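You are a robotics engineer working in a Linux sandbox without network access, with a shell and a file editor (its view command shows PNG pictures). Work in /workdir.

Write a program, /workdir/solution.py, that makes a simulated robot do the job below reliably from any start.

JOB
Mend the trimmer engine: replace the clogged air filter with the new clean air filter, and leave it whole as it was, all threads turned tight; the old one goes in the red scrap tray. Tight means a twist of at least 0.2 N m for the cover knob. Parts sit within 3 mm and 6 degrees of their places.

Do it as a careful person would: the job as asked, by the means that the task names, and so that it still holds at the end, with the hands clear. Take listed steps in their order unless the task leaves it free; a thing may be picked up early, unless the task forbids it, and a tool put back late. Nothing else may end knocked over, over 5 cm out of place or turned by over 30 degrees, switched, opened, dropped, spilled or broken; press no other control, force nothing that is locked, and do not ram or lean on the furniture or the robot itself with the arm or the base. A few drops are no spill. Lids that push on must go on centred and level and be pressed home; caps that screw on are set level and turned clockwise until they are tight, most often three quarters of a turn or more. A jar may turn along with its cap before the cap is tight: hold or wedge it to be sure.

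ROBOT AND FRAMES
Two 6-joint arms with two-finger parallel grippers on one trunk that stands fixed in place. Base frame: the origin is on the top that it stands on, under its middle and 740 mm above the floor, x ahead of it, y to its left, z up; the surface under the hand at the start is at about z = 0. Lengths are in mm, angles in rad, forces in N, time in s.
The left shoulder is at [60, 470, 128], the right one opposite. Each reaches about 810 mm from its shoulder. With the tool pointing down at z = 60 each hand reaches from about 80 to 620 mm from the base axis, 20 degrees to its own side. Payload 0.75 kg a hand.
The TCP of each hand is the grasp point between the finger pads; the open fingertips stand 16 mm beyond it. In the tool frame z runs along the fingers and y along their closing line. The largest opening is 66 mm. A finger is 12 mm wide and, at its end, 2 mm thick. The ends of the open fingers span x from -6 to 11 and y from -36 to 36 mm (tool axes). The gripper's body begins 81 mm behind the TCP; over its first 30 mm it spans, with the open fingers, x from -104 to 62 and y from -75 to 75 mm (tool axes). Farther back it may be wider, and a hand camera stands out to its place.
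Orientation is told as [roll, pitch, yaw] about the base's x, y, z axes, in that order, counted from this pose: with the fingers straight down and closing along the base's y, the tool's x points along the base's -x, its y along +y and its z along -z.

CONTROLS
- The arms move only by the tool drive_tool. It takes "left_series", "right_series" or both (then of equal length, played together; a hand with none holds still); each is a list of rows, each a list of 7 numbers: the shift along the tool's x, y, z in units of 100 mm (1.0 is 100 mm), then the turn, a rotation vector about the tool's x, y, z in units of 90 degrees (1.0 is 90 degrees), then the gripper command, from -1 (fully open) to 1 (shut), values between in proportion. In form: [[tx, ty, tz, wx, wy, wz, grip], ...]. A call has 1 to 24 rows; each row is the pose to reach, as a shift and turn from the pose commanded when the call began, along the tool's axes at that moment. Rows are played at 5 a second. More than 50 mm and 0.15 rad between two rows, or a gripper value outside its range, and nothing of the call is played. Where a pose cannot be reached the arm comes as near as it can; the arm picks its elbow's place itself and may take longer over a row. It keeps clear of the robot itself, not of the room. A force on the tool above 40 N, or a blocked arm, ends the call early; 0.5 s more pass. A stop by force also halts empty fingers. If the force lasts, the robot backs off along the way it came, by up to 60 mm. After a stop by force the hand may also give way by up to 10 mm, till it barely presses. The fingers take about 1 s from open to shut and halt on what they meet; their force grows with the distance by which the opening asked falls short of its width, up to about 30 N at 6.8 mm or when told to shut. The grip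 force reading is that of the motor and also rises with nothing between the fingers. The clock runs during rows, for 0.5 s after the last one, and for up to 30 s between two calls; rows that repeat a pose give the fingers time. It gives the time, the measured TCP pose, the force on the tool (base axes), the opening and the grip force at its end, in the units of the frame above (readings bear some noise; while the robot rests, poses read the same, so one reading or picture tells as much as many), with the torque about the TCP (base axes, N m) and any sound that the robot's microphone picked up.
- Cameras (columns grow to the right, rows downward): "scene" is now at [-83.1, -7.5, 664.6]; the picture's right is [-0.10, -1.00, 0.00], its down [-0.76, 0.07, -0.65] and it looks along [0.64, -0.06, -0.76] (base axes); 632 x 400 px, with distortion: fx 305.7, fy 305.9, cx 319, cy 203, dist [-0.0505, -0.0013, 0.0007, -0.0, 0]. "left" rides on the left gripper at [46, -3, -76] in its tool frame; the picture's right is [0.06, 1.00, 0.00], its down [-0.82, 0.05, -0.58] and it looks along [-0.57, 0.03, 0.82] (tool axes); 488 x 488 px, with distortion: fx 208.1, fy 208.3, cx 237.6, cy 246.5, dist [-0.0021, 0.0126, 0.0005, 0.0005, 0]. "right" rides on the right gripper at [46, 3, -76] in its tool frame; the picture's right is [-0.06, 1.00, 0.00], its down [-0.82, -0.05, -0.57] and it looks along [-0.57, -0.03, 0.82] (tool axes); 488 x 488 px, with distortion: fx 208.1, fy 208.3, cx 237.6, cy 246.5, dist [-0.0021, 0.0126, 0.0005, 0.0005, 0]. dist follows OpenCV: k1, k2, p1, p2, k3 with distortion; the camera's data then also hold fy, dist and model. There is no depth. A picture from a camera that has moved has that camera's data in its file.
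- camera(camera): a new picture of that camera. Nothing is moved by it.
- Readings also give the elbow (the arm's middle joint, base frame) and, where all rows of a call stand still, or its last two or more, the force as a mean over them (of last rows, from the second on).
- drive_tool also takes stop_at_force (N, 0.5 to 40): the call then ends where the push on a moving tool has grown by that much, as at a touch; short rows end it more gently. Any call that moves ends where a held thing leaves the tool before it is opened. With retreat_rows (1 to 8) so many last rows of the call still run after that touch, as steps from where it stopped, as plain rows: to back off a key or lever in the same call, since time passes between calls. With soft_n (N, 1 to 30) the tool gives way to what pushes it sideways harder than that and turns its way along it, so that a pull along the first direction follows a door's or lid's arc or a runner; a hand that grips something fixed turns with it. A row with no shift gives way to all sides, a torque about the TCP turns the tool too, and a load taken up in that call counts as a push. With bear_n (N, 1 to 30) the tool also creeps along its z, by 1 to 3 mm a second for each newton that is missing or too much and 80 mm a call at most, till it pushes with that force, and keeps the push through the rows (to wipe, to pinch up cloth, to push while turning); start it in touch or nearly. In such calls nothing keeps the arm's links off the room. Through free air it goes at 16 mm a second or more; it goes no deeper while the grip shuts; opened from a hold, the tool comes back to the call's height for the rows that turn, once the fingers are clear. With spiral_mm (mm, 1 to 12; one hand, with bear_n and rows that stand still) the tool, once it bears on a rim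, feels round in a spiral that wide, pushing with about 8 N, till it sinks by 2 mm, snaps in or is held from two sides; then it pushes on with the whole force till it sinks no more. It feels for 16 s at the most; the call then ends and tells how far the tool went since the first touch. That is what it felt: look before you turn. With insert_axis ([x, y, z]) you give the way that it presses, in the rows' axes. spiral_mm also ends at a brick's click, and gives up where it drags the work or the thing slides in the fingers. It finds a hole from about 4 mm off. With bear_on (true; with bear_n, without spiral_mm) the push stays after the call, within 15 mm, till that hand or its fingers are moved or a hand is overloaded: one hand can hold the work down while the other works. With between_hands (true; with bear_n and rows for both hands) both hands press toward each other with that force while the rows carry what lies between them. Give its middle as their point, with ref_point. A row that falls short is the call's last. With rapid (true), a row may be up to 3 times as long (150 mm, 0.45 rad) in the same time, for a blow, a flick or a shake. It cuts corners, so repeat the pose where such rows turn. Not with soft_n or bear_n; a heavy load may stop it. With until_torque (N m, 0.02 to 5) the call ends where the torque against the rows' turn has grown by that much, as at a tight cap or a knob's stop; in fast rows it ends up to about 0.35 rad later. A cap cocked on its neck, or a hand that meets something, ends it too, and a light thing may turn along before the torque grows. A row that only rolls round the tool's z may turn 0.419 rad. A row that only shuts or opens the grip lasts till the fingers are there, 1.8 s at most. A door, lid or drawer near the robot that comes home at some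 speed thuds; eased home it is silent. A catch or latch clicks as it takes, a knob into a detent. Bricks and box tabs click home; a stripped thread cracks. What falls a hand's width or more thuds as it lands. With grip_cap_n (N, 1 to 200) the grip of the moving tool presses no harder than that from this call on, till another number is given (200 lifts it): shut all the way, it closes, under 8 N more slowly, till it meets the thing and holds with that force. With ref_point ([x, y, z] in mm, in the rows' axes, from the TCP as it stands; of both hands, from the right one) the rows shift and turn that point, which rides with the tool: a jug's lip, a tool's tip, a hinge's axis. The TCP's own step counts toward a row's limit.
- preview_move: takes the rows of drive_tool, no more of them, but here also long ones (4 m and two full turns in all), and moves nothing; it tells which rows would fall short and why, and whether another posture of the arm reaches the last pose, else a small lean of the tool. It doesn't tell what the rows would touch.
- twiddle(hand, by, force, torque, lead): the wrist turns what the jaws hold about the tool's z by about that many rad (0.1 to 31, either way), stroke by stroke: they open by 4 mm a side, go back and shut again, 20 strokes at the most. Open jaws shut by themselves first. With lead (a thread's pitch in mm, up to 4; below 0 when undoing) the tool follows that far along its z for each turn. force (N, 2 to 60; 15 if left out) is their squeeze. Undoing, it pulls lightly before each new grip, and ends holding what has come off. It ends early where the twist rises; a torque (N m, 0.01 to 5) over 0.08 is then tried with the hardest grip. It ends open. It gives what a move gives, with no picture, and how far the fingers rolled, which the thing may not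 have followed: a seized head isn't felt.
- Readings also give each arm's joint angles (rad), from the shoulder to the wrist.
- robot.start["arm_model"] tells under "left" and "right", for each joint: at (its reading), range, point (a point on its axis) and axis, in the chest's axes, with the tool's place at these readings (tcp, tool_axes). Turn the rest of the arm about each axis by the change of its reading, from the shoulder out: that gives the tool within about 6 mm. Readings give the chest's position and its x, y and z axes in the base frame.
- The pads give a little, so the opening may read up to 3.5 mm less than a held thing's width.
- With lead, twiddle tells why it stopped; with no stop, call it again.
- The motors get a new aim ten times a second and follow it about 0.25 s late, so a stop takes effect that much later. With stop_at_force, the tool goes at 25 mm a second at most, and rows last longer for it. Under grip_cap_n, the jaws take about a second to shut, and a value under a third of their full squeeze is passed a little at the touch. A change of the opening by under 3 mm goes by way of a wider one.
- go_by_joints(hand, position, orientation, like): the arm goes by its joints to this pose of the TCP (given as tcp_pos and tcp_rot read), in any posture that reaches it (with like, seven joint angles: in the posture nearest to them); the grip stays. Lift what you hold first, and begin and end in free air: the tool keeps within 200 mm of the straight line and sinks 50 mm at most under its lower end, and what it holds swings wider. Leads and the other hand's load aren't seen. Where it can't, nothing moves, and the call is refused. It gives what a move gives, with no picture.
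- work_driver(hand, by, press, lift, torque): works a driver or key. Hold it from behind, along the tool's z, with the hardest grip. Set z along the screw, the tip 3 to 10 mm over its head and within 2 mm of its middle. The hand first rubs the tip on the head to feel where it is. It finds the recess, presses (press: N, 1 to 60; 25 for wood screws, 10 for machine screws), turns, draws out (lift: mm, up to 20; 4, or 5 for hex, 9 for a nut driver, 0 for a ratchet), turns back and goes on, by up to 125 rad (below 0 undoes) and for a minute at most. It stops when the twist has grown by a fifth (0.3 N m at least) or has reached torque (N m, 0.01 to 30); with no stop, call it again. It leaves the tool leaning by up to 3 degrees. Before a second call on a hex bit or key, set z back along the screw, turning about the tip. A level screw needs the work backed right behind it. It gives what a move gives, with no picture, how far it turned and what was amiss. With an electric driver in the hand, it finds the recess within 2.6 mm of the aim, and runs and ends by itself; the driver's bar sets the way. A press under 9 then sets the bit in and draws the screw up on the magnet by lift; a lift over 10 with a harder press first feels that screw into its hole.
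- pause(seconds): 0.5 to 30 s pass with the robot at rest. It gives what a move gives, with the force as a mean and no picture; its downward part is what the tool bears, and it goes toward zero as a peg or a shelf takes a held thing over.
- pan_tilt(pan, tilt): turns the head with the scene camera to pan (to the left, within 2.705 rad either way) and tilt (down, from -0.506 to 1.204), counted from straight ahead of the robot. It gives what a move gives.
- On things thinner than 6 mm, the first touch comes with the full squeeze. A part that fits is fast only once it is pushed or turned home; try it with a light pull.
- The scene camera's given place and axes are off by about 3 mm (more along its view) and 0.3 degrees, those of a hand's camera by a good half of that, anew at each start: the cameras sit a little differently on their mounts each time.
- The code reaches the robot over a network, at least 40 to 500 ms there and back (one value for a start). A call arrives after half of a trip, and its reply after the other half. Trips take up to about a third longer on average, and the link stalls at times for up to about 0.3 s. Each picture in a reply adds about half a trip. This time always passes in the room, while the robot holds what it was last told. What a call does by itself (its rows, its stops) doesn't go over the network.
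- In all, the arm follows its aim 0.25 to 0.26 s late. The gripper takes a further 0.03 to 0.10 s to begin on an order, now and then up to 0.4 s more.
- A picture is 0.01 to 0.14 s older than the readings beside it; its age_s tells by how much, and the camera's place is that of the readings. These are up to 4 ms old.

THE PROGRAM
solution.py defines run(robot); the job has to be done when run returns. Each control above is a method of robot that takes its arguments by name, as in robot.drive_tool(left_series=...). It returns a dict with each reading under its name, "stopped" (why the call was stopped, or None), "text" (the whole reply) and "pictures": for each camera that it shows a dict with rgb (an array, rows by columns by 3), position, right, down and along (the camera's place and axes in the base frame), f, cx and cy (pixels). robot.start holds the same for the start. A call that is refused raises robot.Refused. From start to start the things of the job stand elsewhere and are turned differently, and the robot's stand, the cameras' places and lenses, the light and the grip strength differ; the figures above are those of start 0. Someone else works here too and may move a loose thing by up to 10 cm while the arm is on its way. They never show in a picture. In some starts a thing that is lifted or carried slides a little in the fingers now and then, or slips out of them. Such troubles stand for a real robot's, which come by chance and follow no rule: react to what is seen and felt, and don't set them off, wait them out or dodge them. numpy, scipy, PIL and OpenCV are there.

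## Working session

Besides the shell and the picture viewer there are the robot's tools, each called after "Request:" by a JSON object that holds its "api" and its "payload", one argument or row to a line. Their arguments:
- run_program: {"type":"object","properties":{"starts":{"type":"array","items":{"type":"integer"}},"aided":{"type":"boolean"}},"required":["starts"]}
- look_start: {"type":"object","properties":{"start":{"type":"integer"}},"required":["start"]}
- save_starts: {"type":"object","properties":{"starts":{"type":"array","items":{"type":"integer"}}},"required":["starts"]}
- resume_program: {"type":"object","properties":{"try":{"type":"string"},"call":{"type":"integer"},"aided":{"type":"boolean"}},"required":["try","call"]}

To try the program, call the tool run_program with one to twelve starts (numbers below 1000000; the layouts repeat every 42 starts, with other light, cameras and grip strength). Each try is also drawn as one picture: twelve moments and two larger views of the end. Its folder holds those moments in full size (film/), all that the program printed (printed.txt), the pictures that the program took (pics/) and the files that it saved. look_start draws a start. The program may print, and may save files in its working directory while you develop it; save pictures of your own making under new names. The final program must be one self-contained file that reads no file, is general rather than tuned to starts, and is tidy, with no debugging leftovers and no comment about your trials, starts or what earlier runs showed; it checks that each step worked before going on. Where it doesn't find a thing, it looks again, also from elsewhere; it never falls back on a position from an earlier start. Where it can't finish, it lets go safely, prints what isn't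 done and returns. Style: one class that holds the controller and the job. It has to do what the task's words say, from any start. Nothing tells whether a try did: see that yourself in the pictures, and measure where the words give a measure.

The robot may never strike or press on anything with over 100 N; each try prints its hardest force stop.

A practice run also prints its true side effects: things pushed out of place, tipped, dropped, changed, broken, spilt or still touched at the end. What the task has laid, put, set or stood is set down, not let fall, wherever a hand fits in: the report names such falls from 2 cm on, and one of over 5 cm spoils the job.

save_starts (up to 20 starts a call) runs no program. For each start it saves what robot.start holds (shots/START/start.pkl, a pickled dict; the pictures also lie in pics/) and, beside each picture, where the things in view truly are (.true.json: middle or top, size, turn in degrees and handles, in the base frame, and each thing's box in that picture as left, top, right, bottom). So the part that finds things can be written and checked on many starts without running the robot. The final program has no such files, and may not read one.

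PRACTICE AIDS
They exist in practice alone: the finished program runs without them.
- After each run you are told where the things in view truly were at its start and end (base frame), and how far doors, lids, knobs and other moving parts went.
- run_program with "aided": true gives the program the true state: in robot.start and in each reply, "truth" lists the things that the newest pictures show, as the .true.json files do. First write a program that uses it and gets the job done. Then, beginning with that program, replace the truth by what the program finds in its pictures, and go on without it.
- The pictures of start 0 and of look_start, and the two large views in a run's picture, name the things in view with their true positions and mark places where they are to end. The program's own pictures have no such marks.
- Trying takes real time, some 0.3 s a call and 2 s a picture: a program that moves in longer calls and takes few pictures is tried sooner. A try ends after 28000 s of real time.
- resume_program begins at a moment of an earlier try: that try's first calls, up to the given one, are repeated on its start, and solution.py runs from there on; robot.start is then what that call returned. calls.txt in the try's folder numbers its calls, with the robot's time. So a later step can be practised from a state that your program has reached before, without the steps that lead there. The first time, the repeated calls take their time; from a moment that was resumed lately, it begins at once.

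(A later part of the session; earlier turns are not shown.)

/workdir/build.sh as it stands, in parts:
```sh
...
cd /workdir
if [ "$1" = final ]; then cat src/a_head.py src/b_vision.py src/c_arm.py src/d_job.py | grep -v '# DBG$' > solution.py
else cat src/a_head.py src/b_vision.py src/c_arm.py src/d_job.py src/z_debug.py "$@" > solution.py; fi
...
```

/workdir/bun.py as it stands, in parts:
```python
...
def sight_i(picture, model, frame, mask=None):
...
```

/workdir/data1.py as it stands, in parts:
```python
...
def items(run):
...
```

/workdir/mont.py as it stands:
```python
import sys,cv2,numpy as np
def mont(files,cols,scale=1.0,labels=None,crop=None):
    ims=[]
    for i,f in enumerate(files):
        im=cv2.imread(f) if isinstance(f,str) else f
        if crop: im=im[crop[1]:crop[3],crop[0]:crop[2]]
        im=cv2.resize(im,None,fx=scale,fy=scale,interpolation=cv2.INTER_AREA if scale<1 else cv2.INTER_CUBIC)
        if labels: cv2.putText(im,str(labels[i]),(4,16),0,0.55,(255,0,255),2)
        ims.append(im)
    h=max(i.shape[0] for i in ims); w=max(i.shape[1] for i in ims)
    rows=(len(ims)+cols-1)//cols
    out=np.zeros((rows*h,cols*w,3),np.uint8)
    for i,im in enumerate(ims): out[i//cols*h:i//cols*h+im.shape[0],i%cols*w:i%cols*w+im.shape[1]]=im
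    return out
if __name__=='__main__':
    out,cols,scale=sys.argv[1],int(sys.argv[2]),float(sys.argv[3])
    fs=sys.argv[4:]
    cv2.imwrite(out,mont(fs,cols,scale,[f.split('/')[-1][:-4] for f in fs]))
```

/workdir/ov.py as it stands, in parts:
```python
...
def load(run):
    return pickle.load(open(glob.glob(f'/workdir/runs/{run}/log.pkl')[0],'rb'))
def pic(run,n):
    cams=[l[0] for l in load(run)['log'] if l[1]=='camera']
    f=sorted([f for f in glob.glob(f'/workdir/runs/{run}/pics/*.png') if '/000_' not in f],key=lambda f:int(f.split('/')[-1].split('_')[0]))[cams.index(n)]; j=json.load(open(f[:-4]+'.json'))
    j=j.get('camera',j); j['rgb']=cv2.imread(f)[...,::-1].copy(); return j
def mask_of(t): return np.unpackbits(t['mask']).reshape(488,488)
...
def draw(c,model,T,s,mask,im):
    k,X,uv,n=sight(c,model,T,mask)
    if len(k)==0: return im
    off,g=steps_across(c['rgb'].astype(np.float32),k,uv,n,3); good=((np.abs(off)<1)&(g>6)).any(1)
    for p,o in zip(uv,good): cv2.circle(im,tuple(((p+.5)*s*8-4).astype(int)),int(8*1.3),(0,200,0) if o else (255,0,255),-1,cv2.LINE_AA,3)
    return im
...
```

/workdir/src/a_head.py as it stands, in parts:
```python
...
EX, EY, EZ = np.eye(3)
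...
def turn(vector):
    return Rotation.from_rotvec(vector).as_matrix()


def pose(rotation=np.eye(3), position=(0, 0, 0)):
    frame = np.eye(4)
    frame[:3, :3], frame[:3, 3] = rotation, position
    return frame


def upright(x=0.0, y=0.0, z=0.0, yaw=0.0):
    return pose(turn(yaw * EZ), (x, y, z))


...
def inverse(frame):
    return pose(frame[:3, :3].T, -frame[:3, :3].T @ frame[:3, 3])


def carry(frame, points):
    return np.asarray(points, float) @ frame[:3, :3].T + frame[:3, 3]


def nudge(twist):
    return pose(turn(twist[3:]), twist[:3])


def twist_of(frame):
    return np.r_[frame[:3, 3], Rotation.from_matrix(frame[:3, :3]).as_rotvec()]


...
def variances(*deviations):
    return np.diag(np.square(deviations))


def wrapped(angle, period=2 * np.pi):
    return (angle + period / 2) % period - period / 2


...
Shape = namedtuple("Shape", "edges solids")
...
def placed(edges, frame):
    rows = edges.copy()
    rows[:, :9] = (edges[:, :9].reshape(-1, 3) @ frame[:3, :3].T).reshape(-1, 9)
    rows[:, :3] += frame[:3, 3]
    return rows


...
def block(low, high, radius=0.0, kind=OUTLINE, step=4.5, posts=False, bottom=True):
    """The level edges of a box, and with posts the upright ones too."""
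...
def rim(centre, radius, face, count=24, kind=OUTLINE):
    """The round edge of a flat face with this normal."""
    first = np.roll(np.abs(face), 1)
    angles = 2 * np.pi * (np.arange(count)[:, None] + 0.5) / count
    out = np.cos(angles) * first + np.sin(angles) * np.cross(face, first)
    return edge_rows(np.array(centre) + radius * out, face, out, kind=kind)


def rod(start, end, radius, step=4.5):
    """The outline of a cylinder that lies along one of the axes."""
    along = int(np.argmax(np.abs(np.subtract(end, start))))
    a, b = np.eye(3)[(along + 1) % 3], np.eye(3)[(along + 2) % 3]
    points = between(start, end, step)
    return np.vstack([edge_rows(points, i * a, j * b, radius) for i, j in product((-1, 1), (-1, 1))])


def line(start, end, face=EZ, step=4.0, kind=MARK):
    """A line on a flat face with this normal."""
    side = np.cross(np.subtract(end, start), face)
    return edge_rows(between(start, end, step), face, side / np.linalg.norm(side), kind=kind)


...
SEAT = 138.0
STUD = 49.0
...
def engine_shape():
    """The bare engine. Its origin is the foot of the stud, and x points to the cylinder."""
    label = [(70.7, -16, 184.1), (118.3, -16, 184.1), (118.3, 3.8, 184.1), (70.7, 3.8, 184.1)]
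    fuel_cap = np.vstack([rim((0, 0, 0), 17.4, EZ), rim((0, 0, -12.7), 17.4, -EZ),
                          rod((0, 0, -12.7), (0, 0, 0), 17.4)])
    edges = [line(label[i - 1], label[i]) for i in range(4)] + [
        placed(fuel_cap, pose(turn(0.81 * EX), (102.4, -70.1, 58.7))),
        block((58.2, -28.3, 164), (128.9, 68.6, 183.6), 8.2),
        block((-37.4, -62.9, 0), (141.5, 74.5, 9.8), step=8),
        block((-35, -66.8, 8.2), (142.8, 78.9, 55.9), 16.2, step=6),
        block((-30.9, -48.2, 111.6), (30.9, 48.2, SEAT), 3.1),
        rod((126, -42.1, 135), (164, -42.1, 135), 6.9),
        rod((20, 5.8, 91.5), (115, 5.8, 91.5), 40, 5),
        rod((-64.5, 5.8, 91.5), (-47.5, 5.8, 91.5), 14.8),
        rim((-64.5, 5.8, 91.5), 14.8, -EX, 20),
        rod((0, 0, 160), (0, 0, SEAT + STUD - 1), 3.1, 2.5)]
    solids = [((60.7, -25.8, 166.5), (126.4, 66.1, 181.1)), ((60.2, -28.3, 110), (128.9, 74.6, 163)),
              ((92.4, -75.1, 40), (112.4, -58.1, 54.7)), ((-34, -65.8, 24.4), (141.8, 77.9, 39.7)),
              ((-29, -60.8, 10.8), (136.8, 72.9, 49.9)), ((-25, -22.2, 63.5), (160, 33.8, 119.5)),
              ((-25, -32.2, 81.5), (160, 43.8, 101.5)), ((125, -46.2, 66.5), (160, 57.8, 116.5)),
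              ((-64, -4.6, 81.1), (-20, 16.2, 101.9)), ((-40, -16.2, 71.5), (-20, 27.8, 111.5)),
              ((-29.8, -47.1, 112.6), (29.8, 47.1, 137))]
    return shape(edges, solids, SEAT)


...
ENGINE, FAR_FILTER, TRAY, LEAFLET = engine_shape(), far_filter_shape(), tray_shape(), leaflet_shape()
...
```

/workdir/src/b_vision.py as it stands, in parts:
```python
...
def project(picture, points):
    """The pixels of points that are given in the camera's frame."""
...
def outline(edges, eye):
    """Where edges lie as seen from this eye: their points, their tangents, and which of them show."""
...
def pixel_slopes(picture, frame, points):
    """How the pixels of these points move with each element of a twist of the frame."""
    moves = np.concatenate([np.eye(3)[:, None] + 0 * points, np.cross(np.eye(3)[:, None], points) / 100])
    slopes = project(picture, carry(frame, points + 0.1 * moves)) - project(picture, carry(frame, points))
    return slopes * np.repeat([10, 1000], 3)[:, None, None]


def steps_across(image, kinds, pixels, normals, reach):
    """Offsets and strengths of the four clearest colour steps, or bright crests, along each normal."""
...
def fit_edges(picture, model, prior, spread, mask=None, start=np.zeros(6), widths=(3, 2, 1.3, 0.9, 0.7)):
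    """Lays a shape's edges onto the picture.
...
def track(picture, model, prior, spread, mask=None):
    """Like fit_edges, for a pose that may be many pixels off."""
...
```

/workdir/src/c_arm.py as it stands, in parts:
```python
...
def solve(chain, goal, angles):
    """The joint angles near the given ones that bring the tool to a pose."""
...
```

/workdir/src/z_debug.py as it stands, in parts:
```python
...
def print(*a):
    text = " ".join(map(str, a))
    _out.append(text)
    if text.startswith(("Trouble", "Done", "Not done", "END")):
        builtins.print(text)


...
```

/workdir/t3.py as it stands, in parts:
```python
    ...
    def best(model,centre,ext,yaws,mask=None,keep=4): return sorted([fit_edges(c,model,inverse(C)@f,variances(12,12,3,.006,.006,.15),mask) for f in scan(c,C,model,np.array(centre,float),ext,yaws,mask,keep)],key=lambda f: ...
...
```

View /workdir/v/a.png

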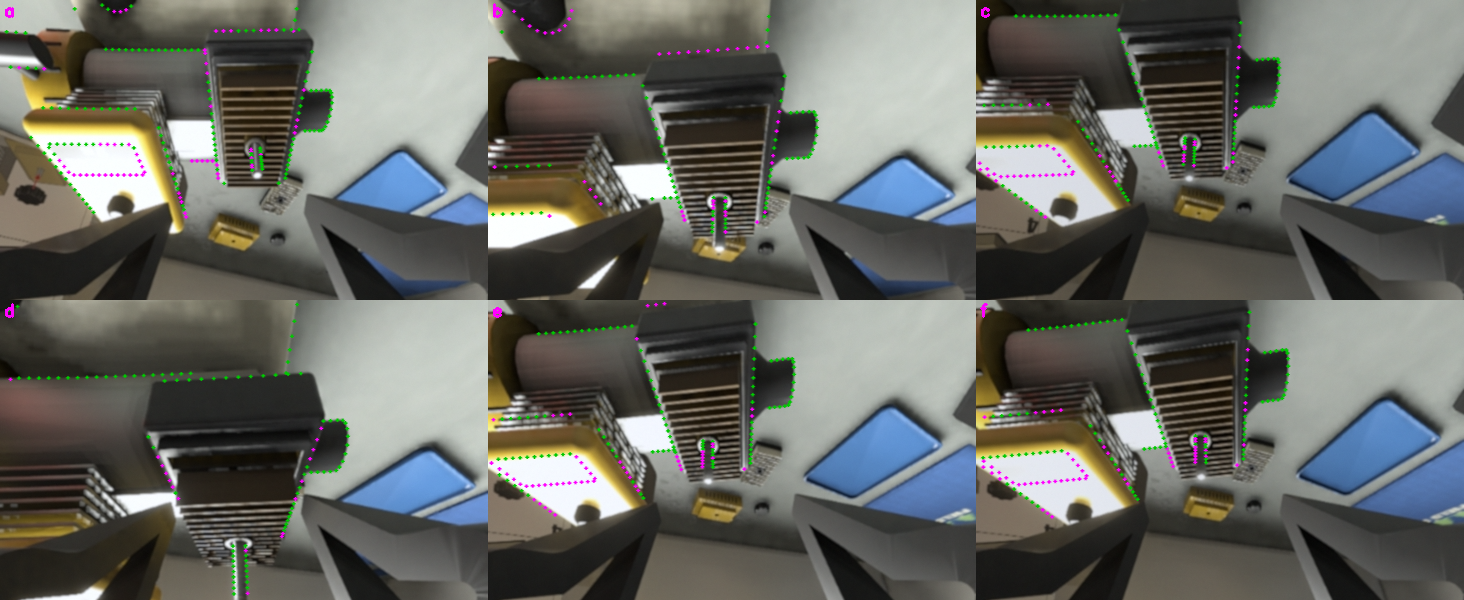

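```bash
cd /workdir && cat > em3.py <<'EOF'
from bun import *
import time
V=pickle.load(open('EV2.pkl','rb'))
def fixed(f,n):
    pass
import builtins
def build(p,state=''):
    label = [(p['lx0'], p['ly0'], p['lz']), (p['lx1'], p['ly0'], p['lz']), (p['lx1'], p['ly1'], p['lz']), (p['lx0'], p['ly1'], p['lz'])]
    fuel_cap = np.vstack([rim((0, 0, 0), p['fr'], EZ), rim((0, 0, -p['fh']), p['fr'], -EZ), rod((0, 0, -p['fh']), (0, 0, 0), p['fr'])])
    edges = [line(label[i - 1], label[i]) for i in range(4)] + [
        placed(fuel_cap, pose(turn(p['fa'] * EX), (p['fx'], p['fy'], p['fz']))),
        block((p['hx0'], p['hy0'], p['hz0']), (p['hx1'], p['hy1'], p['hz1']), p['hr']),
        block((p['bx0'], p['by0'], 0), (p['bx1'], p['by1'], 9.8), step=8),
        block((p['tx0'], p['ty0'], p['tz0']), (p['tx1'], p['ty1'], p['tz1']), p['tr'], step=6),
        block((p['ax0'], p['ay0'], p['az0']), (p['ax1'], p['ay1'], p['az1']), p['ar']),
        rod((126, p['gy'], p['gz']), (164, p['gy'], p['gz']), p['gr']),
        rod((20, p['cy'], p['cz']), (115, p['cy'], p['cz']), p['cr'], 5),
        rod((-64.5, p['sy'], p['sz']), (-47.5, p['sy'], p['sz']), p['sr']),
        rim((p['sx'], p['sy'], p['sz']), p['sr'], -EX, 20),
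        rod((p['ux'], p['uy'], 160), (p['ux'], p['uy'], SEAT + STUD - 1), p['ur'], 2.5)]
    return Shape(placed(np.vstack(edges),upright(z=-SEAT)),ENGINE.solids)
P=dict(lx0=70.7,lx1=118.3,ly0=-16,ly1=3.8,lz=184.1,fr=17.4,fh=12.7,fa=.81,fx=102.4,fy=-70.1,fz=58.7,hx0=58.2,hy0=-28.3,hz0=164,hx1=128.9,hy1=68.6,hz1=183.6,hr=8.2,
 bx0=-37.4,by0=-62.9,bx1=141.5,by1=74.5,tx0=-35,ty0=-66.8,tz0=8.2,tx1=142.8,ty1=78.9,tz1=55.9,tr=16.2,ax0=-30.9,ay0=-48.2,az0=111.6,ax1=30.9,ay1=48.2,az1=138,ar=3.1,gy=-42.1,gz=135,gr=6.9,cy=5.8,cz=91.5,cr=40,sy=5.8,sz=91.5,sr=14.8,sx=-64.5,ux=0,uy=0,ur=3.1)
def run(V,build,par,prior,sigs):
    keys=list(par); P0=dict(par); par=dict(par); pr=np.array([prior.get(k,3) for k in keys])
    for sg in sigs:
        S=np.diag(1/pr**2); b=-S@np.array([par[k]-P0[k] for k in keys]); keep=[]
        base=build(par); Ms=[build({**par,k:par[k]+.002}) for k in keys]
        D=[None if len(m.edges)!=len(base.edges) else np.abs(m.edges-base.edges).max(1)>0 for m in Ms]
        for c in V:
            rest=Shape(*c['rest']); sh=Shape(np.vstack([base.edges,rest.edges]),np.vstack([base.solids,rest.solids])); T=c['T']; eye=inverse(T)[:3,3]
            i,X,uv,n=sight_i(c,sh,T,np.unpackbits(c['mask']).reshape(488,488)); off,g=steps_across(c['rgb'].astype(np.float32),sh.edges[i,10],uv,n,int(2*sg+2))
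            J=np.sum(pixel_slopes(c,T,X)*n,2).T; Jp=np.zeros((len(i),len(keys))); own=np.flatnonzero(i<len(base.edges))
            for j,(m,d) in enumerate(zip(Ms,D)):
                if d is None: continue
                o=own[d[i[own]]]
                if len(o): Jp[o,j]=np.sum((project(c,carry(T,outline(m.edges[i[o]],eye)[0]))-uv[o])*n[o],1)/.002
            w0=g**2/(g**2+10**2); w=w0*np.exp(-off**2/(2*sg*sg)); w/=w.sum(1,keepdims=True)+.15; ws=w.sum(1)[:,None]; r=(w*off).sum(1)
            A=J.T@(J*ws)+np.diag([.05]*3+[2000]*3); jr=J.T@r
            Bm=J.T@(Jp*ws); Ai=np.linalg.inv(A)
            S=S+Jp.T@(Jp*ws)-Bm.T@Ai@Bm; b=b+Jp.T@r-Bm.T@Ai@jr; keep.append((Ai,Bm,jr)); c['s']=(w0*np.exp(-off**2/2)).max(1).mean()
        d=np.linalg.solve(S,b)*1.2
        for k,x in zip(keys,d): par[k]+=x
        for c,(Ai,Bm,jr) in zip(V,keep): c['T']=c['T']@nudge(Ai@(jr*1.2-Bm@d))
        print(round(np.mean([c['s'] for c in V]),3),end=' ',flush=True)
    sd=np.sqrt(np.diag(np.linalg.inv(S)))
    print('\n'+' '.join(f'{k}={par[k]:.1f}[{par[k]-P0[k]:+.1f}]' for k,s in zip(keys,sd)))
    return {k:float(v) for k,v in par.items()}
if __name__=='__main__':
    par=run(V,build,P,dict(ux=.01,uy=.01,fa=.05,lz=.02,az1=.02),(2,2,1.5,1.5,1.3,1.3,.9,.9,.9,.7,.7,.7,.7,.7))
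    pickle.dump((par,[c['T'] for c in V]),open('EP.pkl','wb'))
    import collections
    R=collections.defaultdict(list)
    for c in V: R[c['tag'].split(':')[0]].append((c['s0'],c['s']))
    for k,v in R.items(): print(k,np.mean(v,0).round(2),np.min(v,0).round(2),end=' | ')
EOF
time python3 em3.py
```

```text
0.79 0.773 0.763 0.776 0.779 0.787 0.791 0.801 0.805 0.811 0.819 0.821 0.822 0.823 
lx0=70.5[-0.2] lx1=118.5[+0.2] ly0=-16.0[-0.0] ly1=3.8[-0.0] lz=184.1[+0.0] fr=17.4[+0.0] fh=12.5[-0.2] fa=0.8[-0.0] fx=102.1[-0.3] fy=-69.9[+0.2] fz=59.7[+1.0] hx0=60.7[+2.5] hy0=-27.8[+0.5] hz0=162.5[-1.5] hx1=128.2[-0.7] hy1=68.0[-0.6] hz1=183.3[-0.3] hr=6.1[-2.1] bx0=-36.9[+0.5] by0=-60.5[+2.4] bx1=144.1[+2.6] by1=71.7[-2.8] tx0=-34.2[+0.8] ty0=-66.3[+0.5] tz0=10.1[+1.9] tx1=141.5[-1.3] ty1=78.0[-0.9] tz1=57.0[+1.1] tr=14.2[-2.0] ax0=-30.7[+0.2] ay0=-48.1[+0.1] az0=112.3[+0.7] ax1=30.7[-0.2] ay1=47.5[-0.7] az1=138.0[-0.0] ar=1.9[-1.2] gy=-42.2[-0.1] gz=135.9[+0.9] gr=6.9[-0.0] cy=5.7[-0.1] cz=92.0[+0.5] cr=39.9[-0.1] sy=5.9[+0.1] sz=92.3[+0.8] sr=14.8[-0.0] sx=-64.2[+0.3] ux=-0.0[-0.0] uy=-0.0[-0.0] ur=2.7[-0.4]
019_start0 [0.8  0.79] [0.73 0.64] | 019_start14 [0.83 0.83] [0.68 0.68] | 019_start15 [0.83 0.83] [0.77 0.72] | 019_start2 [0.81 0.83] [0.73 0.7 ] | 019_start27 [0.81 0.84] [0.57 0.63] | 019_start28 [0.83 0.83] [0.7 0.7] | 019_start31 [0.81 0.85] [0.69 0.75] | 019_start35 [0.84 0.84] [0.73 0.79] | 019_start36 [0.85 0.86] [0.79 0.79] | 019_start40 [0.78 0.78] [0.71 0.72] | 019_start6 [0.82 0.83] [0.7 0.7] | 019_start9 [0.8  0.81] [0.62 0.58] | 020_start12 [0.79 0.82] [0.58 0.68] | 020_start13 [0.87 0.87] [0.8  0.79] | 020_start14 [0.83 0.84] [0.73 0.77] | 020_start17 [0.7  0.72] [0.59 0.55] | 020_start2 [0.79 0.82] [0.69 0.66] | 020_start22 [0.82 0.81] [0.64 0.59] | 020_start25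 [0.82 0.84] [0.77 0.76] | 020_start33 [0.83 0.86] [0.72 0.78] | 020_start36 [0.85 0.85] [0.75 0.74] | 020_start4 [0.85 0.86] [0.74 0.67] | 020_start40 [0.79 0.8 ] [0.7  0.66] | 020_start9 [0.7  0.76] [0.39 0.56] | 
real	0m39.203s
user	0m38.963s
sys	0m0.173s
```

```bash
cd /workdir && cat > em4.py <<'EOF'
from em3 import *
par,Ts=pickle.load(open('EP.pkl','rb'))
for c,T in zip(V,Ts): c['T']=T
par=run(V,build,par,dict(ux=.01,uy=.01,fa=.05,lz=.3,az1=.02),(.9,)*6+(.7,)*14)
pickle.dump((par,[c['T'] for c in V]),open('EP2.pkl','wb'))
m=build(par)
# views of the bare engine, or with filter, from various directions
sel=[c for c in V if len(c['rest'][0])==0 and c['s']>.7]
eyes=np.array([inverse(c['T'])[:3,3] for c in sel])
az=np.arctan2(eyes[:,1],eyes[:,0]); ims=[];tags=[]
for a in np.radians([-150,-90,-30,60,100,170]):
    k=np.argmin(np.abs(wrapped(az-a))*100+np.linalg.norm(eyes,axis=1)*.3+30*np.array([len(c['rest'][1]) for c in sel])); c=sel[k]
    im=cv2.resize(c['rgb'][...,::-1],None,fx=1.3,fy=1.3,interpolation=cv2.INTER_CUBIC)
    ims.append(draw(c,Shape(m.edges,np.vstack([m.solids,c['rest'][1]])),c['T'],1.3,np.unpackbits(c['mask']).reshape(488,488),im)[:420]); tags.append(c['tag']+str(eyes[k].round()))
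cv2.imwrite('v/a.png',mont(ims,3,1,tags))
EOF
rm -f v/a.png; python3 em4.py
```

```text
0.824 0.824 0.826 0.827 0.827 0.827 0.827 0.829 0.83 0.831 0.831 0.832 0.831 0.831 0.832 0.832 0.832 0.832 0.832 0.832 
lx0=70.4[-0.1] lx1=118.3[-0.2] ly0=-16.1[-0.0] ly1=3.7[-0.1] lz=184.6[+0.5] fr=17.4[+0.0] fh=12.6[+0.0] fa=0.8[+0.0] fx=102.3[+0.2] fy=-69.9[-0.0] fz=59.8[+0.1] hx0=60.4[-0.3] hy0=-28.2[-0.4] hz0=163.8[+1.3] hx1=128.5[+0.3] hy1=68.1[+0.1] hz1=184.2[+0.9] hr=7.7[+1.7] bx0=-36.8[+0.1] by0=-60.6[-0.1] bx1=144.8[+0.8] by1=71.9[+0.2] tx0=-34.1[+0.1] ty0=-66.4[-0.1] tz0=9.6[-0.5] tx1=142.0[+0.4] ty1=78.2[+0.2] tz1=57.3[+0.3] tr=14.9[+0.8] ax0=-30.7[-0.0] ay0=-48.1[+0.0] az0=112.5[+0.3] ax1=30.8[+0.1] ay1=47.7[+0.3] az1=138.0[+0.0] ar=2.1[+0.2] gy=-42.2[+0.0] gz=136.3[+0.5] gr=6.9[-0.0] cy=5.8[+0.0] cz=92.0[-0.0] cr=39.9[+0.0] sy=6.0[+0.0] sz=92.0[-0.3] sr=14.8[+0.0] sx=-64.2[-0.0] ux=-0.0[-0.0] uy=-0.0[-0.0] ur=2.7[-0.0]
```

View /workdir/v/a.png

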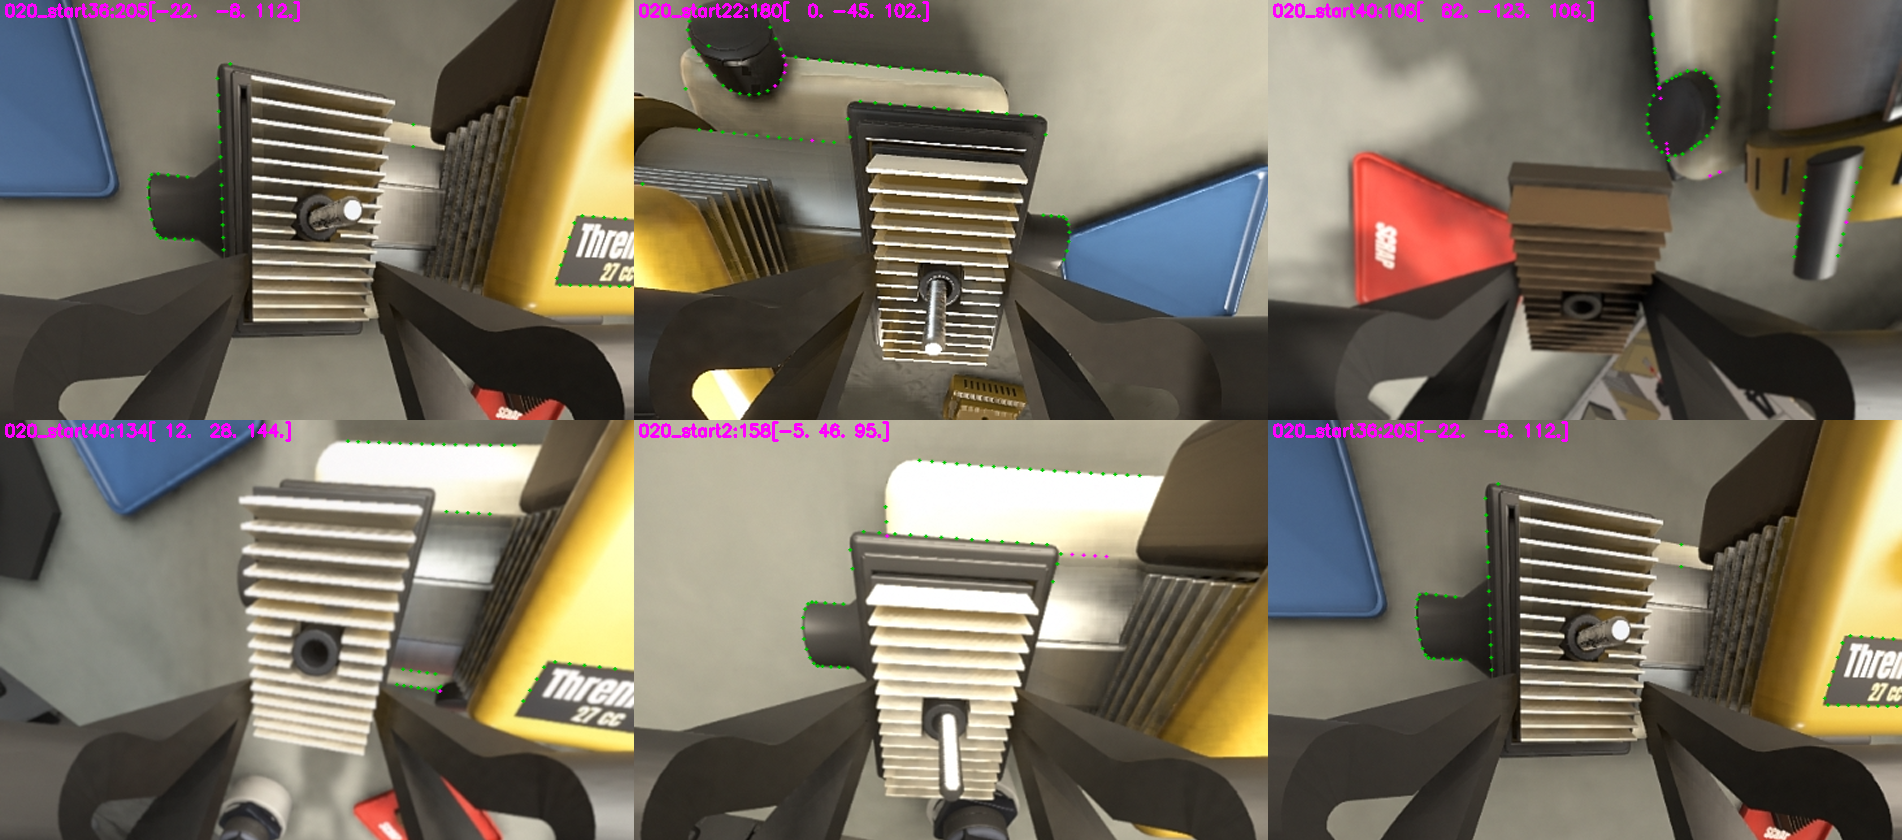

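```bash
cd /workdir && cp -r src src_020 && python3 - <<'EOF'
import re
s=open('src/a_head.py').read()
for a,b in [("label = [(70.7, -16, 184.1), (118.3, -16, 184.1), (118.3, 3.8, 184.1), (70.7, 3.8, 184.1)]","label = [(70.4, -16.1, 184.5), (118.3, -16.1, 184.5), (118.3, 3.7, 184.5), (70.4, 3.7, 184.5)]"),
("(102.4, -70.1, 58.7)","(102.3, -69.9, 59.8)"),
("block((58.2, -28.3, 164), (128.9, 68.6, 183.6), 8.2)","block((60.4, -28.2, 163.8), (128.5, 68.1, 184.1), 7.7)"),
("block((-37.4, -62.9, 0), (141.5, 74.5, 9.8), step=8)","block((-36.8, -60.6, 0), (144.8, 71.9, 9.8), step=8)"),
("block((-35, -66.8, 8.2), (142.8, 78.9, 55.9), 16.2, step=6)","block((-34.1, -66.4, 9.6), (142, 78.2, 57.3), 14.9, step=6)"),
("block((-30.9, -48.2, 111.6), (30.9, 48.2, SEAT), 3.1)","block((-30.7, -48, 112.5), (30.7, 47.8, SEAT), 2.1)"),
("rod((126, -42.1, 135), (164, -42.1, 135), 6.9)","rod((126, -42.2, 136.3), (164, -42.2, 136.3), 6.9)"),
("rod((20, 5.8, 91.5), (115, 5.8, 91.5), 40, 5)","rod((20, 5.9, 92), (115, 5.9, 92), 39.9, 5)"),
("rod((-64.5, 5.8, 91.5), (-47.5, 5.8, 91.5), 14.8)","rod((-64.2, 5.9, 92), (-47.5, 5.9, 92), 14.8)"),
("rim((-64.5, 5.8, 91.5), 14.8, -EX, 20)","rim((-64.2, 5.9, 92), 14.8, -EX, 20)"),
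("SEAT + STUD - 1), 3.1, 2.5)","SEAT + STUD - 1), 2.8, 2.5)"),
("((60.7, -25.8, 166.5), (126.4, 66.1, 181.1)), ((60.2, -28.3, 110)","((62.9, -25.7, 166.3), (126, 65.6, 181.6)), ((62, -28.3, 110)"),
("((-34, -65.8, 24.4), (141.8, 77.9, 39.7))","((-33.1, -65.4, 24.5), (141, 77.2, 42.4))"),
("((-29, -60.8, 10.8), (136.8, 72.9, 49.9))","((-28.5, -60, 10.8), (136.4, 71.4, 51.7))"),
("((-29.8, -47.1, 112.6), (29.8, 47.1, 137))","((-29.8, -47, 113.4), (29.8, 47, 137.1))")]:
    assert a in s,a
    s=s.replace(a,b)
open('src/a_head.py','w').write(s)
EOF
cat > em5.py <<'EOF'
# how often is the tracked pose a poor local optimum?
from ov import *
import os,time
N0=854
out=[]
for run in sorted(os.listdir('runs')):
    if run[:3] not in('019','020'): continue
    L=load(run); first={}
    for t in L['traces']:
        if t['name']!='engine' or t['fit'][2]<40: continue
        sd=np.sqrt(np.diag(t['spread']))
        if sd[3:5].max()<0.015: continue
        c=pic(run,t['n']); mask=mask_of(t); m=Shape(np.vstack([ENGINE.edges,t['model'][0][N0:]]),np.vstack([ENGINE.solids,t['model'][1][11:]]))
        t0=time.time(); f=track(c,m,t['prior'],t['spread'],mask); dt=time.time()-t0
        rng=np.random.default_rng(1); best=f
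        for k in range(40):
            g=fit_edges(c,m,t['prior'],t['spread'],mask,twist_of(inverse(t['prior'])@best.frame)+rng.normal(size=6)*(2,2,3,.03,.03,.02))
            if g.support>best.support: best=g
        tw=twist_of(inverse(f.frame)@best.frame)
        print(run,t['n'],t['side'][0],'was %.2f now %.2f gold %.2f n %d'%(t['fit'][1],f.support,best.support,f.count),tw[:3].round(1),np.degrees(tw[3:]).round(1),'%.2fs'%dt)
EOF
python3 -c "
exec(open('/workdir/src_020/a_head.py').read()); print(len(ENGINE.edges),len(ENGINE.solids))"; python3 em5.py
```

```text
854 11
019_start0 13 l was 0.77 now 0.83 gold 0.83 n 283 [-0. -0. -0.] [0. 0. 0.] 0.26s
019_start14 10 l was 0.88 now 0.89 gold 0.89 n 94 [ 0. -0. -0.] [ 0. -0.  0.] 0.17s
019_start15 10 l was 0.84 now 0.83 gold 0.84 n 376 [-0.  0. -0.] [-0. -0.  0.] 0.23s
019_start15 92 r was 0.80 now 0.82 gold 0.82 n 155 [-0. -0. -0.] [-0. -0. -0.] 0.19s
019_start2 13 l was 0.80 now 0.84 gold 0.84 n 251 [ 0. -0. -0.] [ 0. -0.  0.] 0.23s
019_start2 99 r was 0.85 now 0.85 gold 0.85 n 161 [ 0. -0.  0.] [0. 0. 0.] 0.17s
019_start2 116 r was 0.73 now 0.71 gold 0.85 n 72 [4.1 2.8 2.5] [ 0.9  0.1 -1.2] 0.16s
019_start27 13 l was 0.88 now 0.91 gold 0.91 n 255 [0. 0. 0.] [-0.  0. -0.] 0.26s
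019_start27 113 r was 0.82 now 0.87 gold 0.87 n 242 [-0. -0.  0.] [0. 0. 0.] 0.20s
019_start28 13 l was 0.85 now 0.89 gold 0.90 n 283 [ 0. -0. -0.] [0. 0. 0.] 0.26s
019_start28 114 r was 0.78 now 0.81 gold 0.81 n 219 [ 0.   0.1 -0. ] [-0.  -0.  -0.1] 0.17s
019_start31 10 r was 0.84 now 0.87 gold 0.87 n 98 [ 0. -0.  0.] [-0. -0. -0.] 0.15s
019_start31 16 l was 0.76 now 0.84 gold 0.84 n 277 [0. 0. 0.] [ 0. -0.  0.] 0.20s
019_start35 10 l was 0.27 now 0.30 gold 0.31 n 65 [-0.4 -1.2 -1. ] [-0.1 -0.3  0.3] 0.15s
019_start35 13 r was 0.85 now 0.90 gold 0.90 n 275 [-0.  0.  0.] [-0.  0. -0.] 0.23s
019_start35 162 l was 0.87 now 0.87 gold 0.87 n 347 [-0.  0.  0.] [0. 0. 0.] 0.22s
019_start36 10 r was 0.84 now 0.88 gold 0.88 n 239 [ 0. -0.  0.] [0. 0. 0.] 0.20s
019_start36 13 l was 0.81 now 0.87 gold 0.88 n 130 [ 0. -0.  0.] [ 0.  0. -0.] 0.18s
019_start40 13 l was 0.77 now 0.81 gold 0.81 n 258 [ 0. -0. -0.] [ 0. -0.  0.] 0.20s
019_start6 13 l was 0.84 now 0.87 gold 0.87 n 290 [0. 0. 0.] [0. 0. 0.] 0.21s
019_start6 93 r was 0.79 now 0.87 gold 0.87 n 187 [-0. -0.  0.] [0. 0. 0.] 0.17s
019_start9 13 l was 0.78 now 0.83 gold 0.83 n 268 [0. 0. 0.] [0. 0. 0.] 0.21s
019_start9 105 r was 0.62 now 0.63 gold 0.65 n 170 [0.1 2.1 1. ] [-2.8 -0.2  0.1] 0.18s
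020_start12 10 l was 0.79 now 0.93 gold 0.94 n 41 [ 6.5  0.3 -2.9] [-0.7 -0.1  0.1] 0.16s
020_start12 273 r was 0.83 now 0.80 gold 0.80 n 208 [-0.   0.1 -0. ] [-0.  0.  0.] 0.20s
020_start13 10 l was 0.91 now 0.90 gold 0.90 n 59 [-0.  0.  0.] [ 0. -0.  0.] 0.16s
020_start14 10 l was 0.89 now 0.88 gold 0.89 n 90 [0. 0. 0.] [-0. -0.  0.] 0.15s
020_start14 12 l was 0.73 now 0.81 gold 0.88 n 92 [0.2 1.2 2.4] [ 0.1  0.1 -0. ] 0.14s
020_start17 12 l was 0.97 now 0.81 gold 0.82 n 60 [ 1.5  5.7 -3.9] [-1.3 -0.  -0.7] 0.13s
020_start17 19 l was 0.77 now 0.80 gold 0.80 n 305 [-0.  0. -0.] [-0. -0. -0.] 0.21s
020_start2 13 l was 0.77 now 0.82 gold 0.83 n 243 [ 0.  -0.  -0.1] [ 0.   0.1 -0. ] 0.21s
020_start2 96 r was 0.86 now 0.86 gold 0.86 n 178 [-0.  0. -0.] [ 0. -0. -0.] 0.18s
020_start22 13 l was 0.85 now 0.89 gold 0.89 n 249 [-0. -0.  0.] [ 0.  0. -0.] 0.22s
020_start22 118 r was 0.72 now 0.74 gold 0.75 n 151 [-0.  0. -0.] [-0.  0.  0.] 0.18s
020_start25 13 l was 0.80 now 0.86 gold 0.86 n 272 [ 0. -0. -0.] [ 0. -0.  0.] 0.22s
020_start25 94 r was 0.87 now 0.92 gold 0.92 n 173 [ 0.  0. -0.] [ 0.  0. -0.] 0.21s
020_start33 13 l was 0.86 now 0.89 gold 0.89 n 241 [ 0. -0.  0.] [-0.  0.  0.] 0.20s
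020_start33 108 r was 0.87 now 0.89 gold 0.89 n 242 [-0. -0.  0.] [0. 0. 0.] 0.20s
020_start36 10 r was 0.83 now 0.87 gold 0.87 n 232 [-0.  0.  0.] [ 0. -0. -0.] 0.24s
020_start36 13 l was 0.88 now 0.87 gold 0.87 n 86 [ 0.  -0.1 -0. ] [ 0.  0. -0.] 0.20s
020_start4 10 l was 0.08 now 0.07 gold 0.15 n 97 [-3.  -9.3 -8. ] [-2.6  0.3  1.6] 0.17s
020_start4 13 l was 0.86 now 0.92 gold 0.92 n 273 [ 0. -0.  0.] [0. 0. 0.] 0.25s
020_start40 13 l was 0.77 now 0.82 gold 0.82 n 260 [-0. -0. -0.] [ 0. -0.  0.] 0.22s
020_start40 254 r was 0.83 now 0.85 gold 0.85 n 210 [ 0. -0.  0.] [0. 0. 0.] 0.20s
020_start9 13 l was 0.78 now 0.83 gold 0.84 n 247 [ 0.  0. -0.] [ 0. -0.  0.] 0.24s
020_start9 97 r was 0.56 now 0.63 gold 0.63 n 211 [ 0.  0. -0.] [-0.  0.  0.] 0.22s
```

```bash
cd /workdir && cat > t6.py <<'EOF'
from ov import *
ims=[]
for run,n in (('020_start9',97),('019_start9',105),('020_start9',99),('020_start22',118)):
    L=load(run)
    t=[t for t in L['traces'] if t['n']==n and t['name']=='engine'][0]
    c=pic(run,n); m=Shape(np.vstack([ENGINE.edges,t['model'][0][854:]]),np.vstack([ENGINE.solids,t['model'][1][11:]])); mask=mask_of(t)
    best=None
    rng=np.random.default_rng(1)
    for k in range(80):
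        f=fit_edges(c,m,t['fit'][0],variances(10,10,10,.1,.1,.1),mask,rng.normal(size=6)*(2,2,3,.03,.03,.02))
        if best is None or f.support>best.support: best=f
    print(n,best.support,inverse(best.frame)[:3,3],{k:c[k] for k in('f','fy','cx','cy','dist')})
    im=cv2.resize(c['rgb'][...,::-1],None,fx=2.4,fy=2.4,interpolation=cv2.INTER_CUBIC)
    ims.append(draw(c,m,best.frame,2.4,mask,im)[:620,:900])
cv2.imwrite('v/a.png',mont(ims,2,1,list('abcdef')))
EOF
rm -f v/a.png; python3 t6.py
```

```text
97 0.6349342275220369 [ 11.45 -78.23 159.32] {'f': 208.1, 'fy': 208.3, 'cx': 237.6, 'cy': 246.5, 'dist': [-0.0021, 0.0126, 0.0005, 0.0005, 0]}
105 0.6505325071766953 [  4.   -87.34 144.09] {'f': 208.1, 'fy': 208.3, 'cx': 237.6, 'cy': 246.5, 'dist': [-0.0021, 0.0126, 0.0005, 0.0005, 0]}
99 0.6655874642290921 [ -6.49 -74.7  108.23] {'f': 208.1, 'fy': 208.3, 'cx': 237.6, 'cy': 246.5, 'dist': [-0.0021, 0.0126, 0.0005, 0.0005, 0]}
118 0.7468896704361281 [ 263.05 -221.47   19.9 ] {'f': 208.1, 'fy': 208.3, 'cx': 237.6, 'cy': 246.5, 'dist': [-0.0021, 0.0126, 0.0005, 0.0005, 0]}
```

View /workdir/v/a.png

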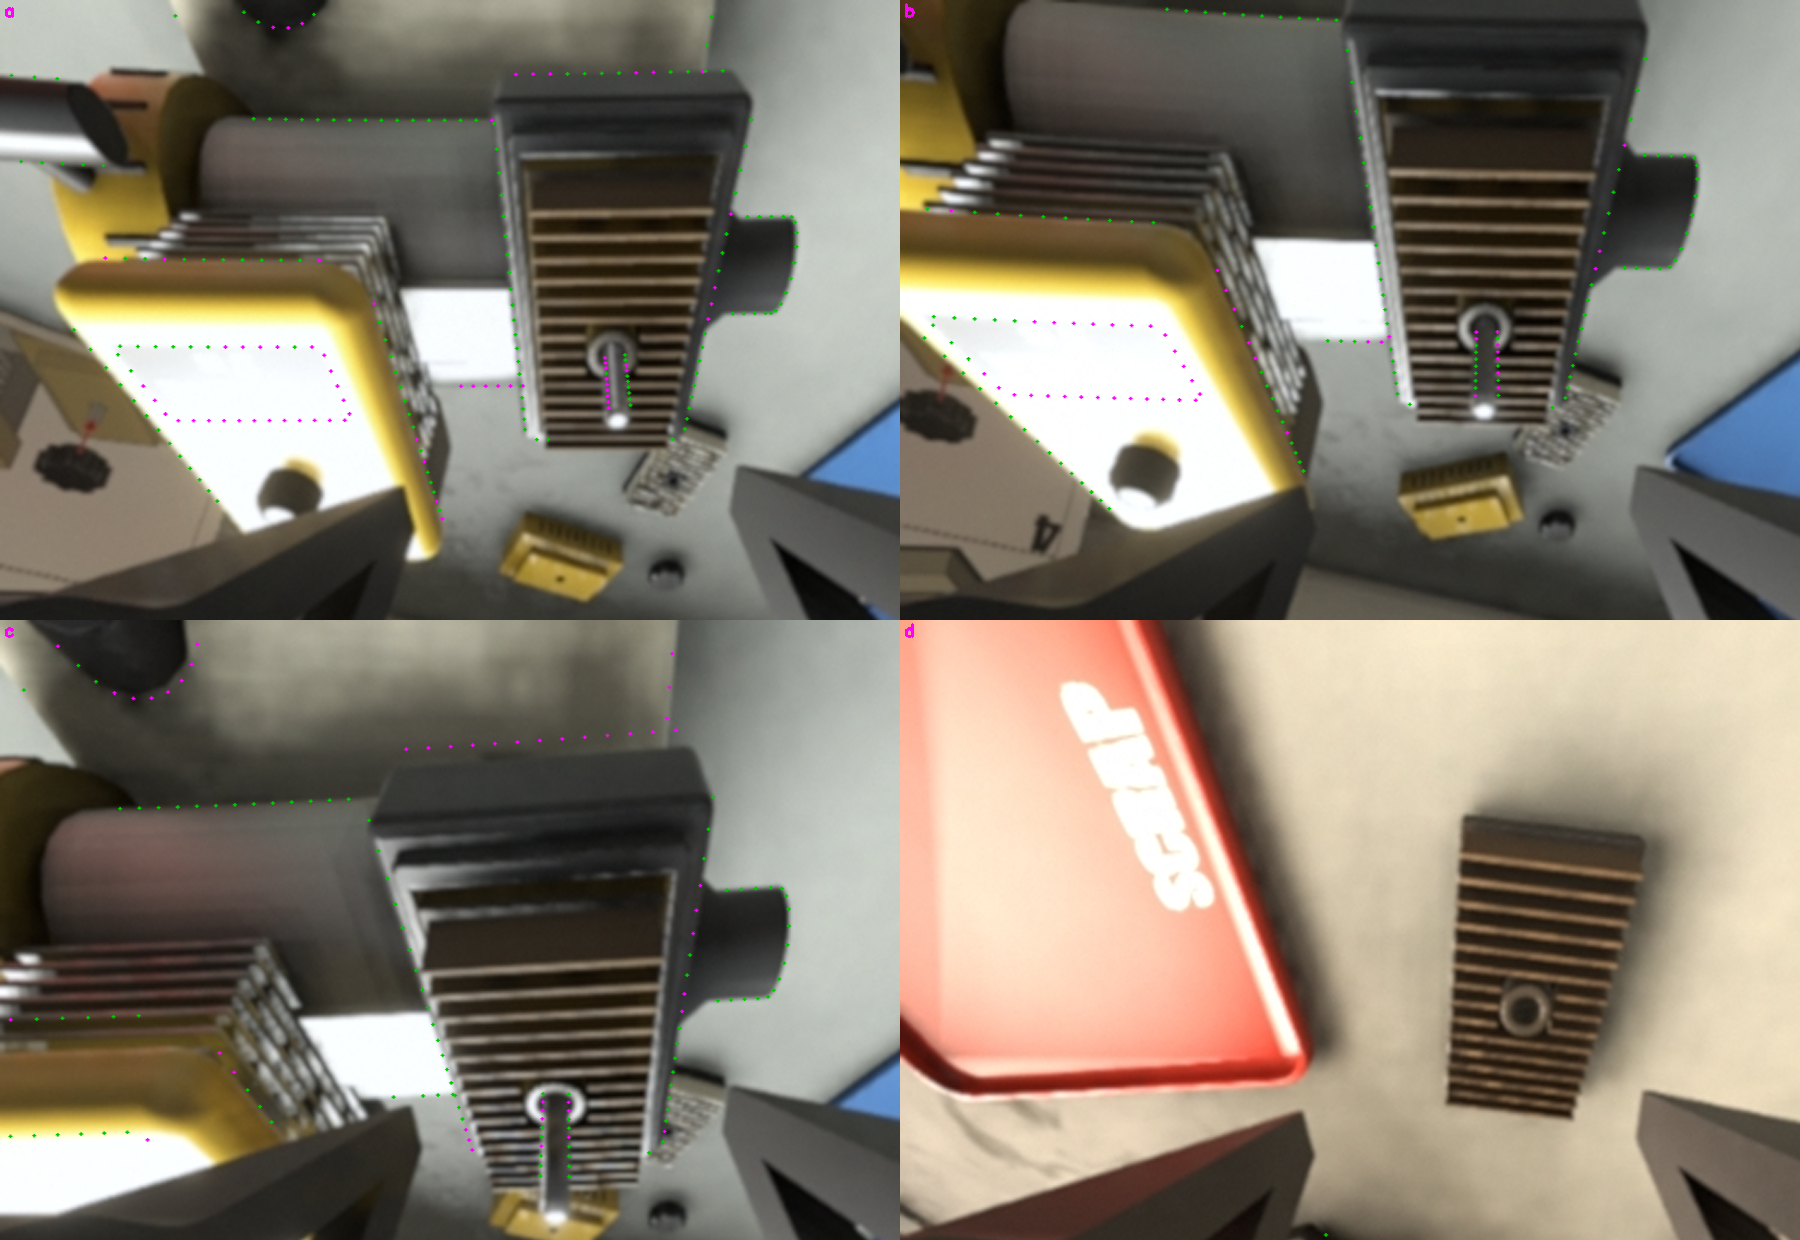

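```bash
cd /workdir && cat > t7.py <<'EOF'
from ov import *
run='020_start9'; L=load(run)
for n in (97,99,115,133,144):
    t=[t for t in L['traces'] if t['n']==n and t['name']=='engine'][0]
    c=pic(run,n); m=Shape(np.vstack([ENGINE.edges,t['model'][0][854:]]),np.vstack([ENGINE.solids,t['model'][1][11:]])); mask=mask_of(t)
    out=[]
    for tilt in np.radians(np.arange(-9,4.1,1)):
        best=None
        for dy in np.arange(-4,8,1.5):
          for dz in (-2,1):
            sp=variances(10,10,10,.002,.1,.1)
            f=fit_edges(c,m,t['fit'][0]@nudge(np.r_[0,0,0,tilt,0,0]),sp,mask,np.r_[1,dy,dz,0,0,0],(2,1.3,.9,.7))
            if best is None or f.support>best.support: best=f
        out.append(best.support)
    print(n,np.round(out,2))
print(L['mount']['right'].round(3)); print(load('019_start9')['mount']['right'].round(3));print(load('020_start2')['mount']['right'].round(3))
EOF
python3 t7.py
```

```text
97 [0.5  0.49 0.46 0.5  0.53 0.57 0.63 0.59 0.56 0.58 0.52 0.55 0.52 0.49]
99 [0.45 0.47 0.47 0.6  0.62 0.72 0.7  0.66 0.65 0.66 0.63 0.61 0.59 0.52]
115 [0.6  0.64 0.65 0.68 0.65 0.79 0.79 0.7  0.74 0.71 0.64 0.6  0.58 0.58]
133 [0.67 0.66 0.69 0.69 0.67 0.81 0.8  0.68 0.73 0.71 0.65 0.64 0.58 0.56]
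144 [0.59 0.57 0.61 0.6  0.66 0.74 0.71 0.72 0.67 0.65 0.64 0.61 0.62 0.56]
[[ -0.06  -0.82  -0.57  46.5 ]
 [  1.    -0.05  -0.03   2.33]
 [ -0.01  -0.57   0.82 -78.95]
 [  0.     0.     0.     1.  ]]
[[ -0.06  -0.82  -0.57  46.5 ]
 [  1.    -0.05  -0.03   2.33]
 [ -0.01  -0.57   0.82 -78.95]
 [  0.     0.     0.     1.  ]]
[[ -0.06  -0.82  -0.57  45.13]
 [  1.    -0.05  -0.03   3.03]
 [ -0.01  -0.57   0.82 -76.74]
 [  0.     0.     0.     1.  ]]
```

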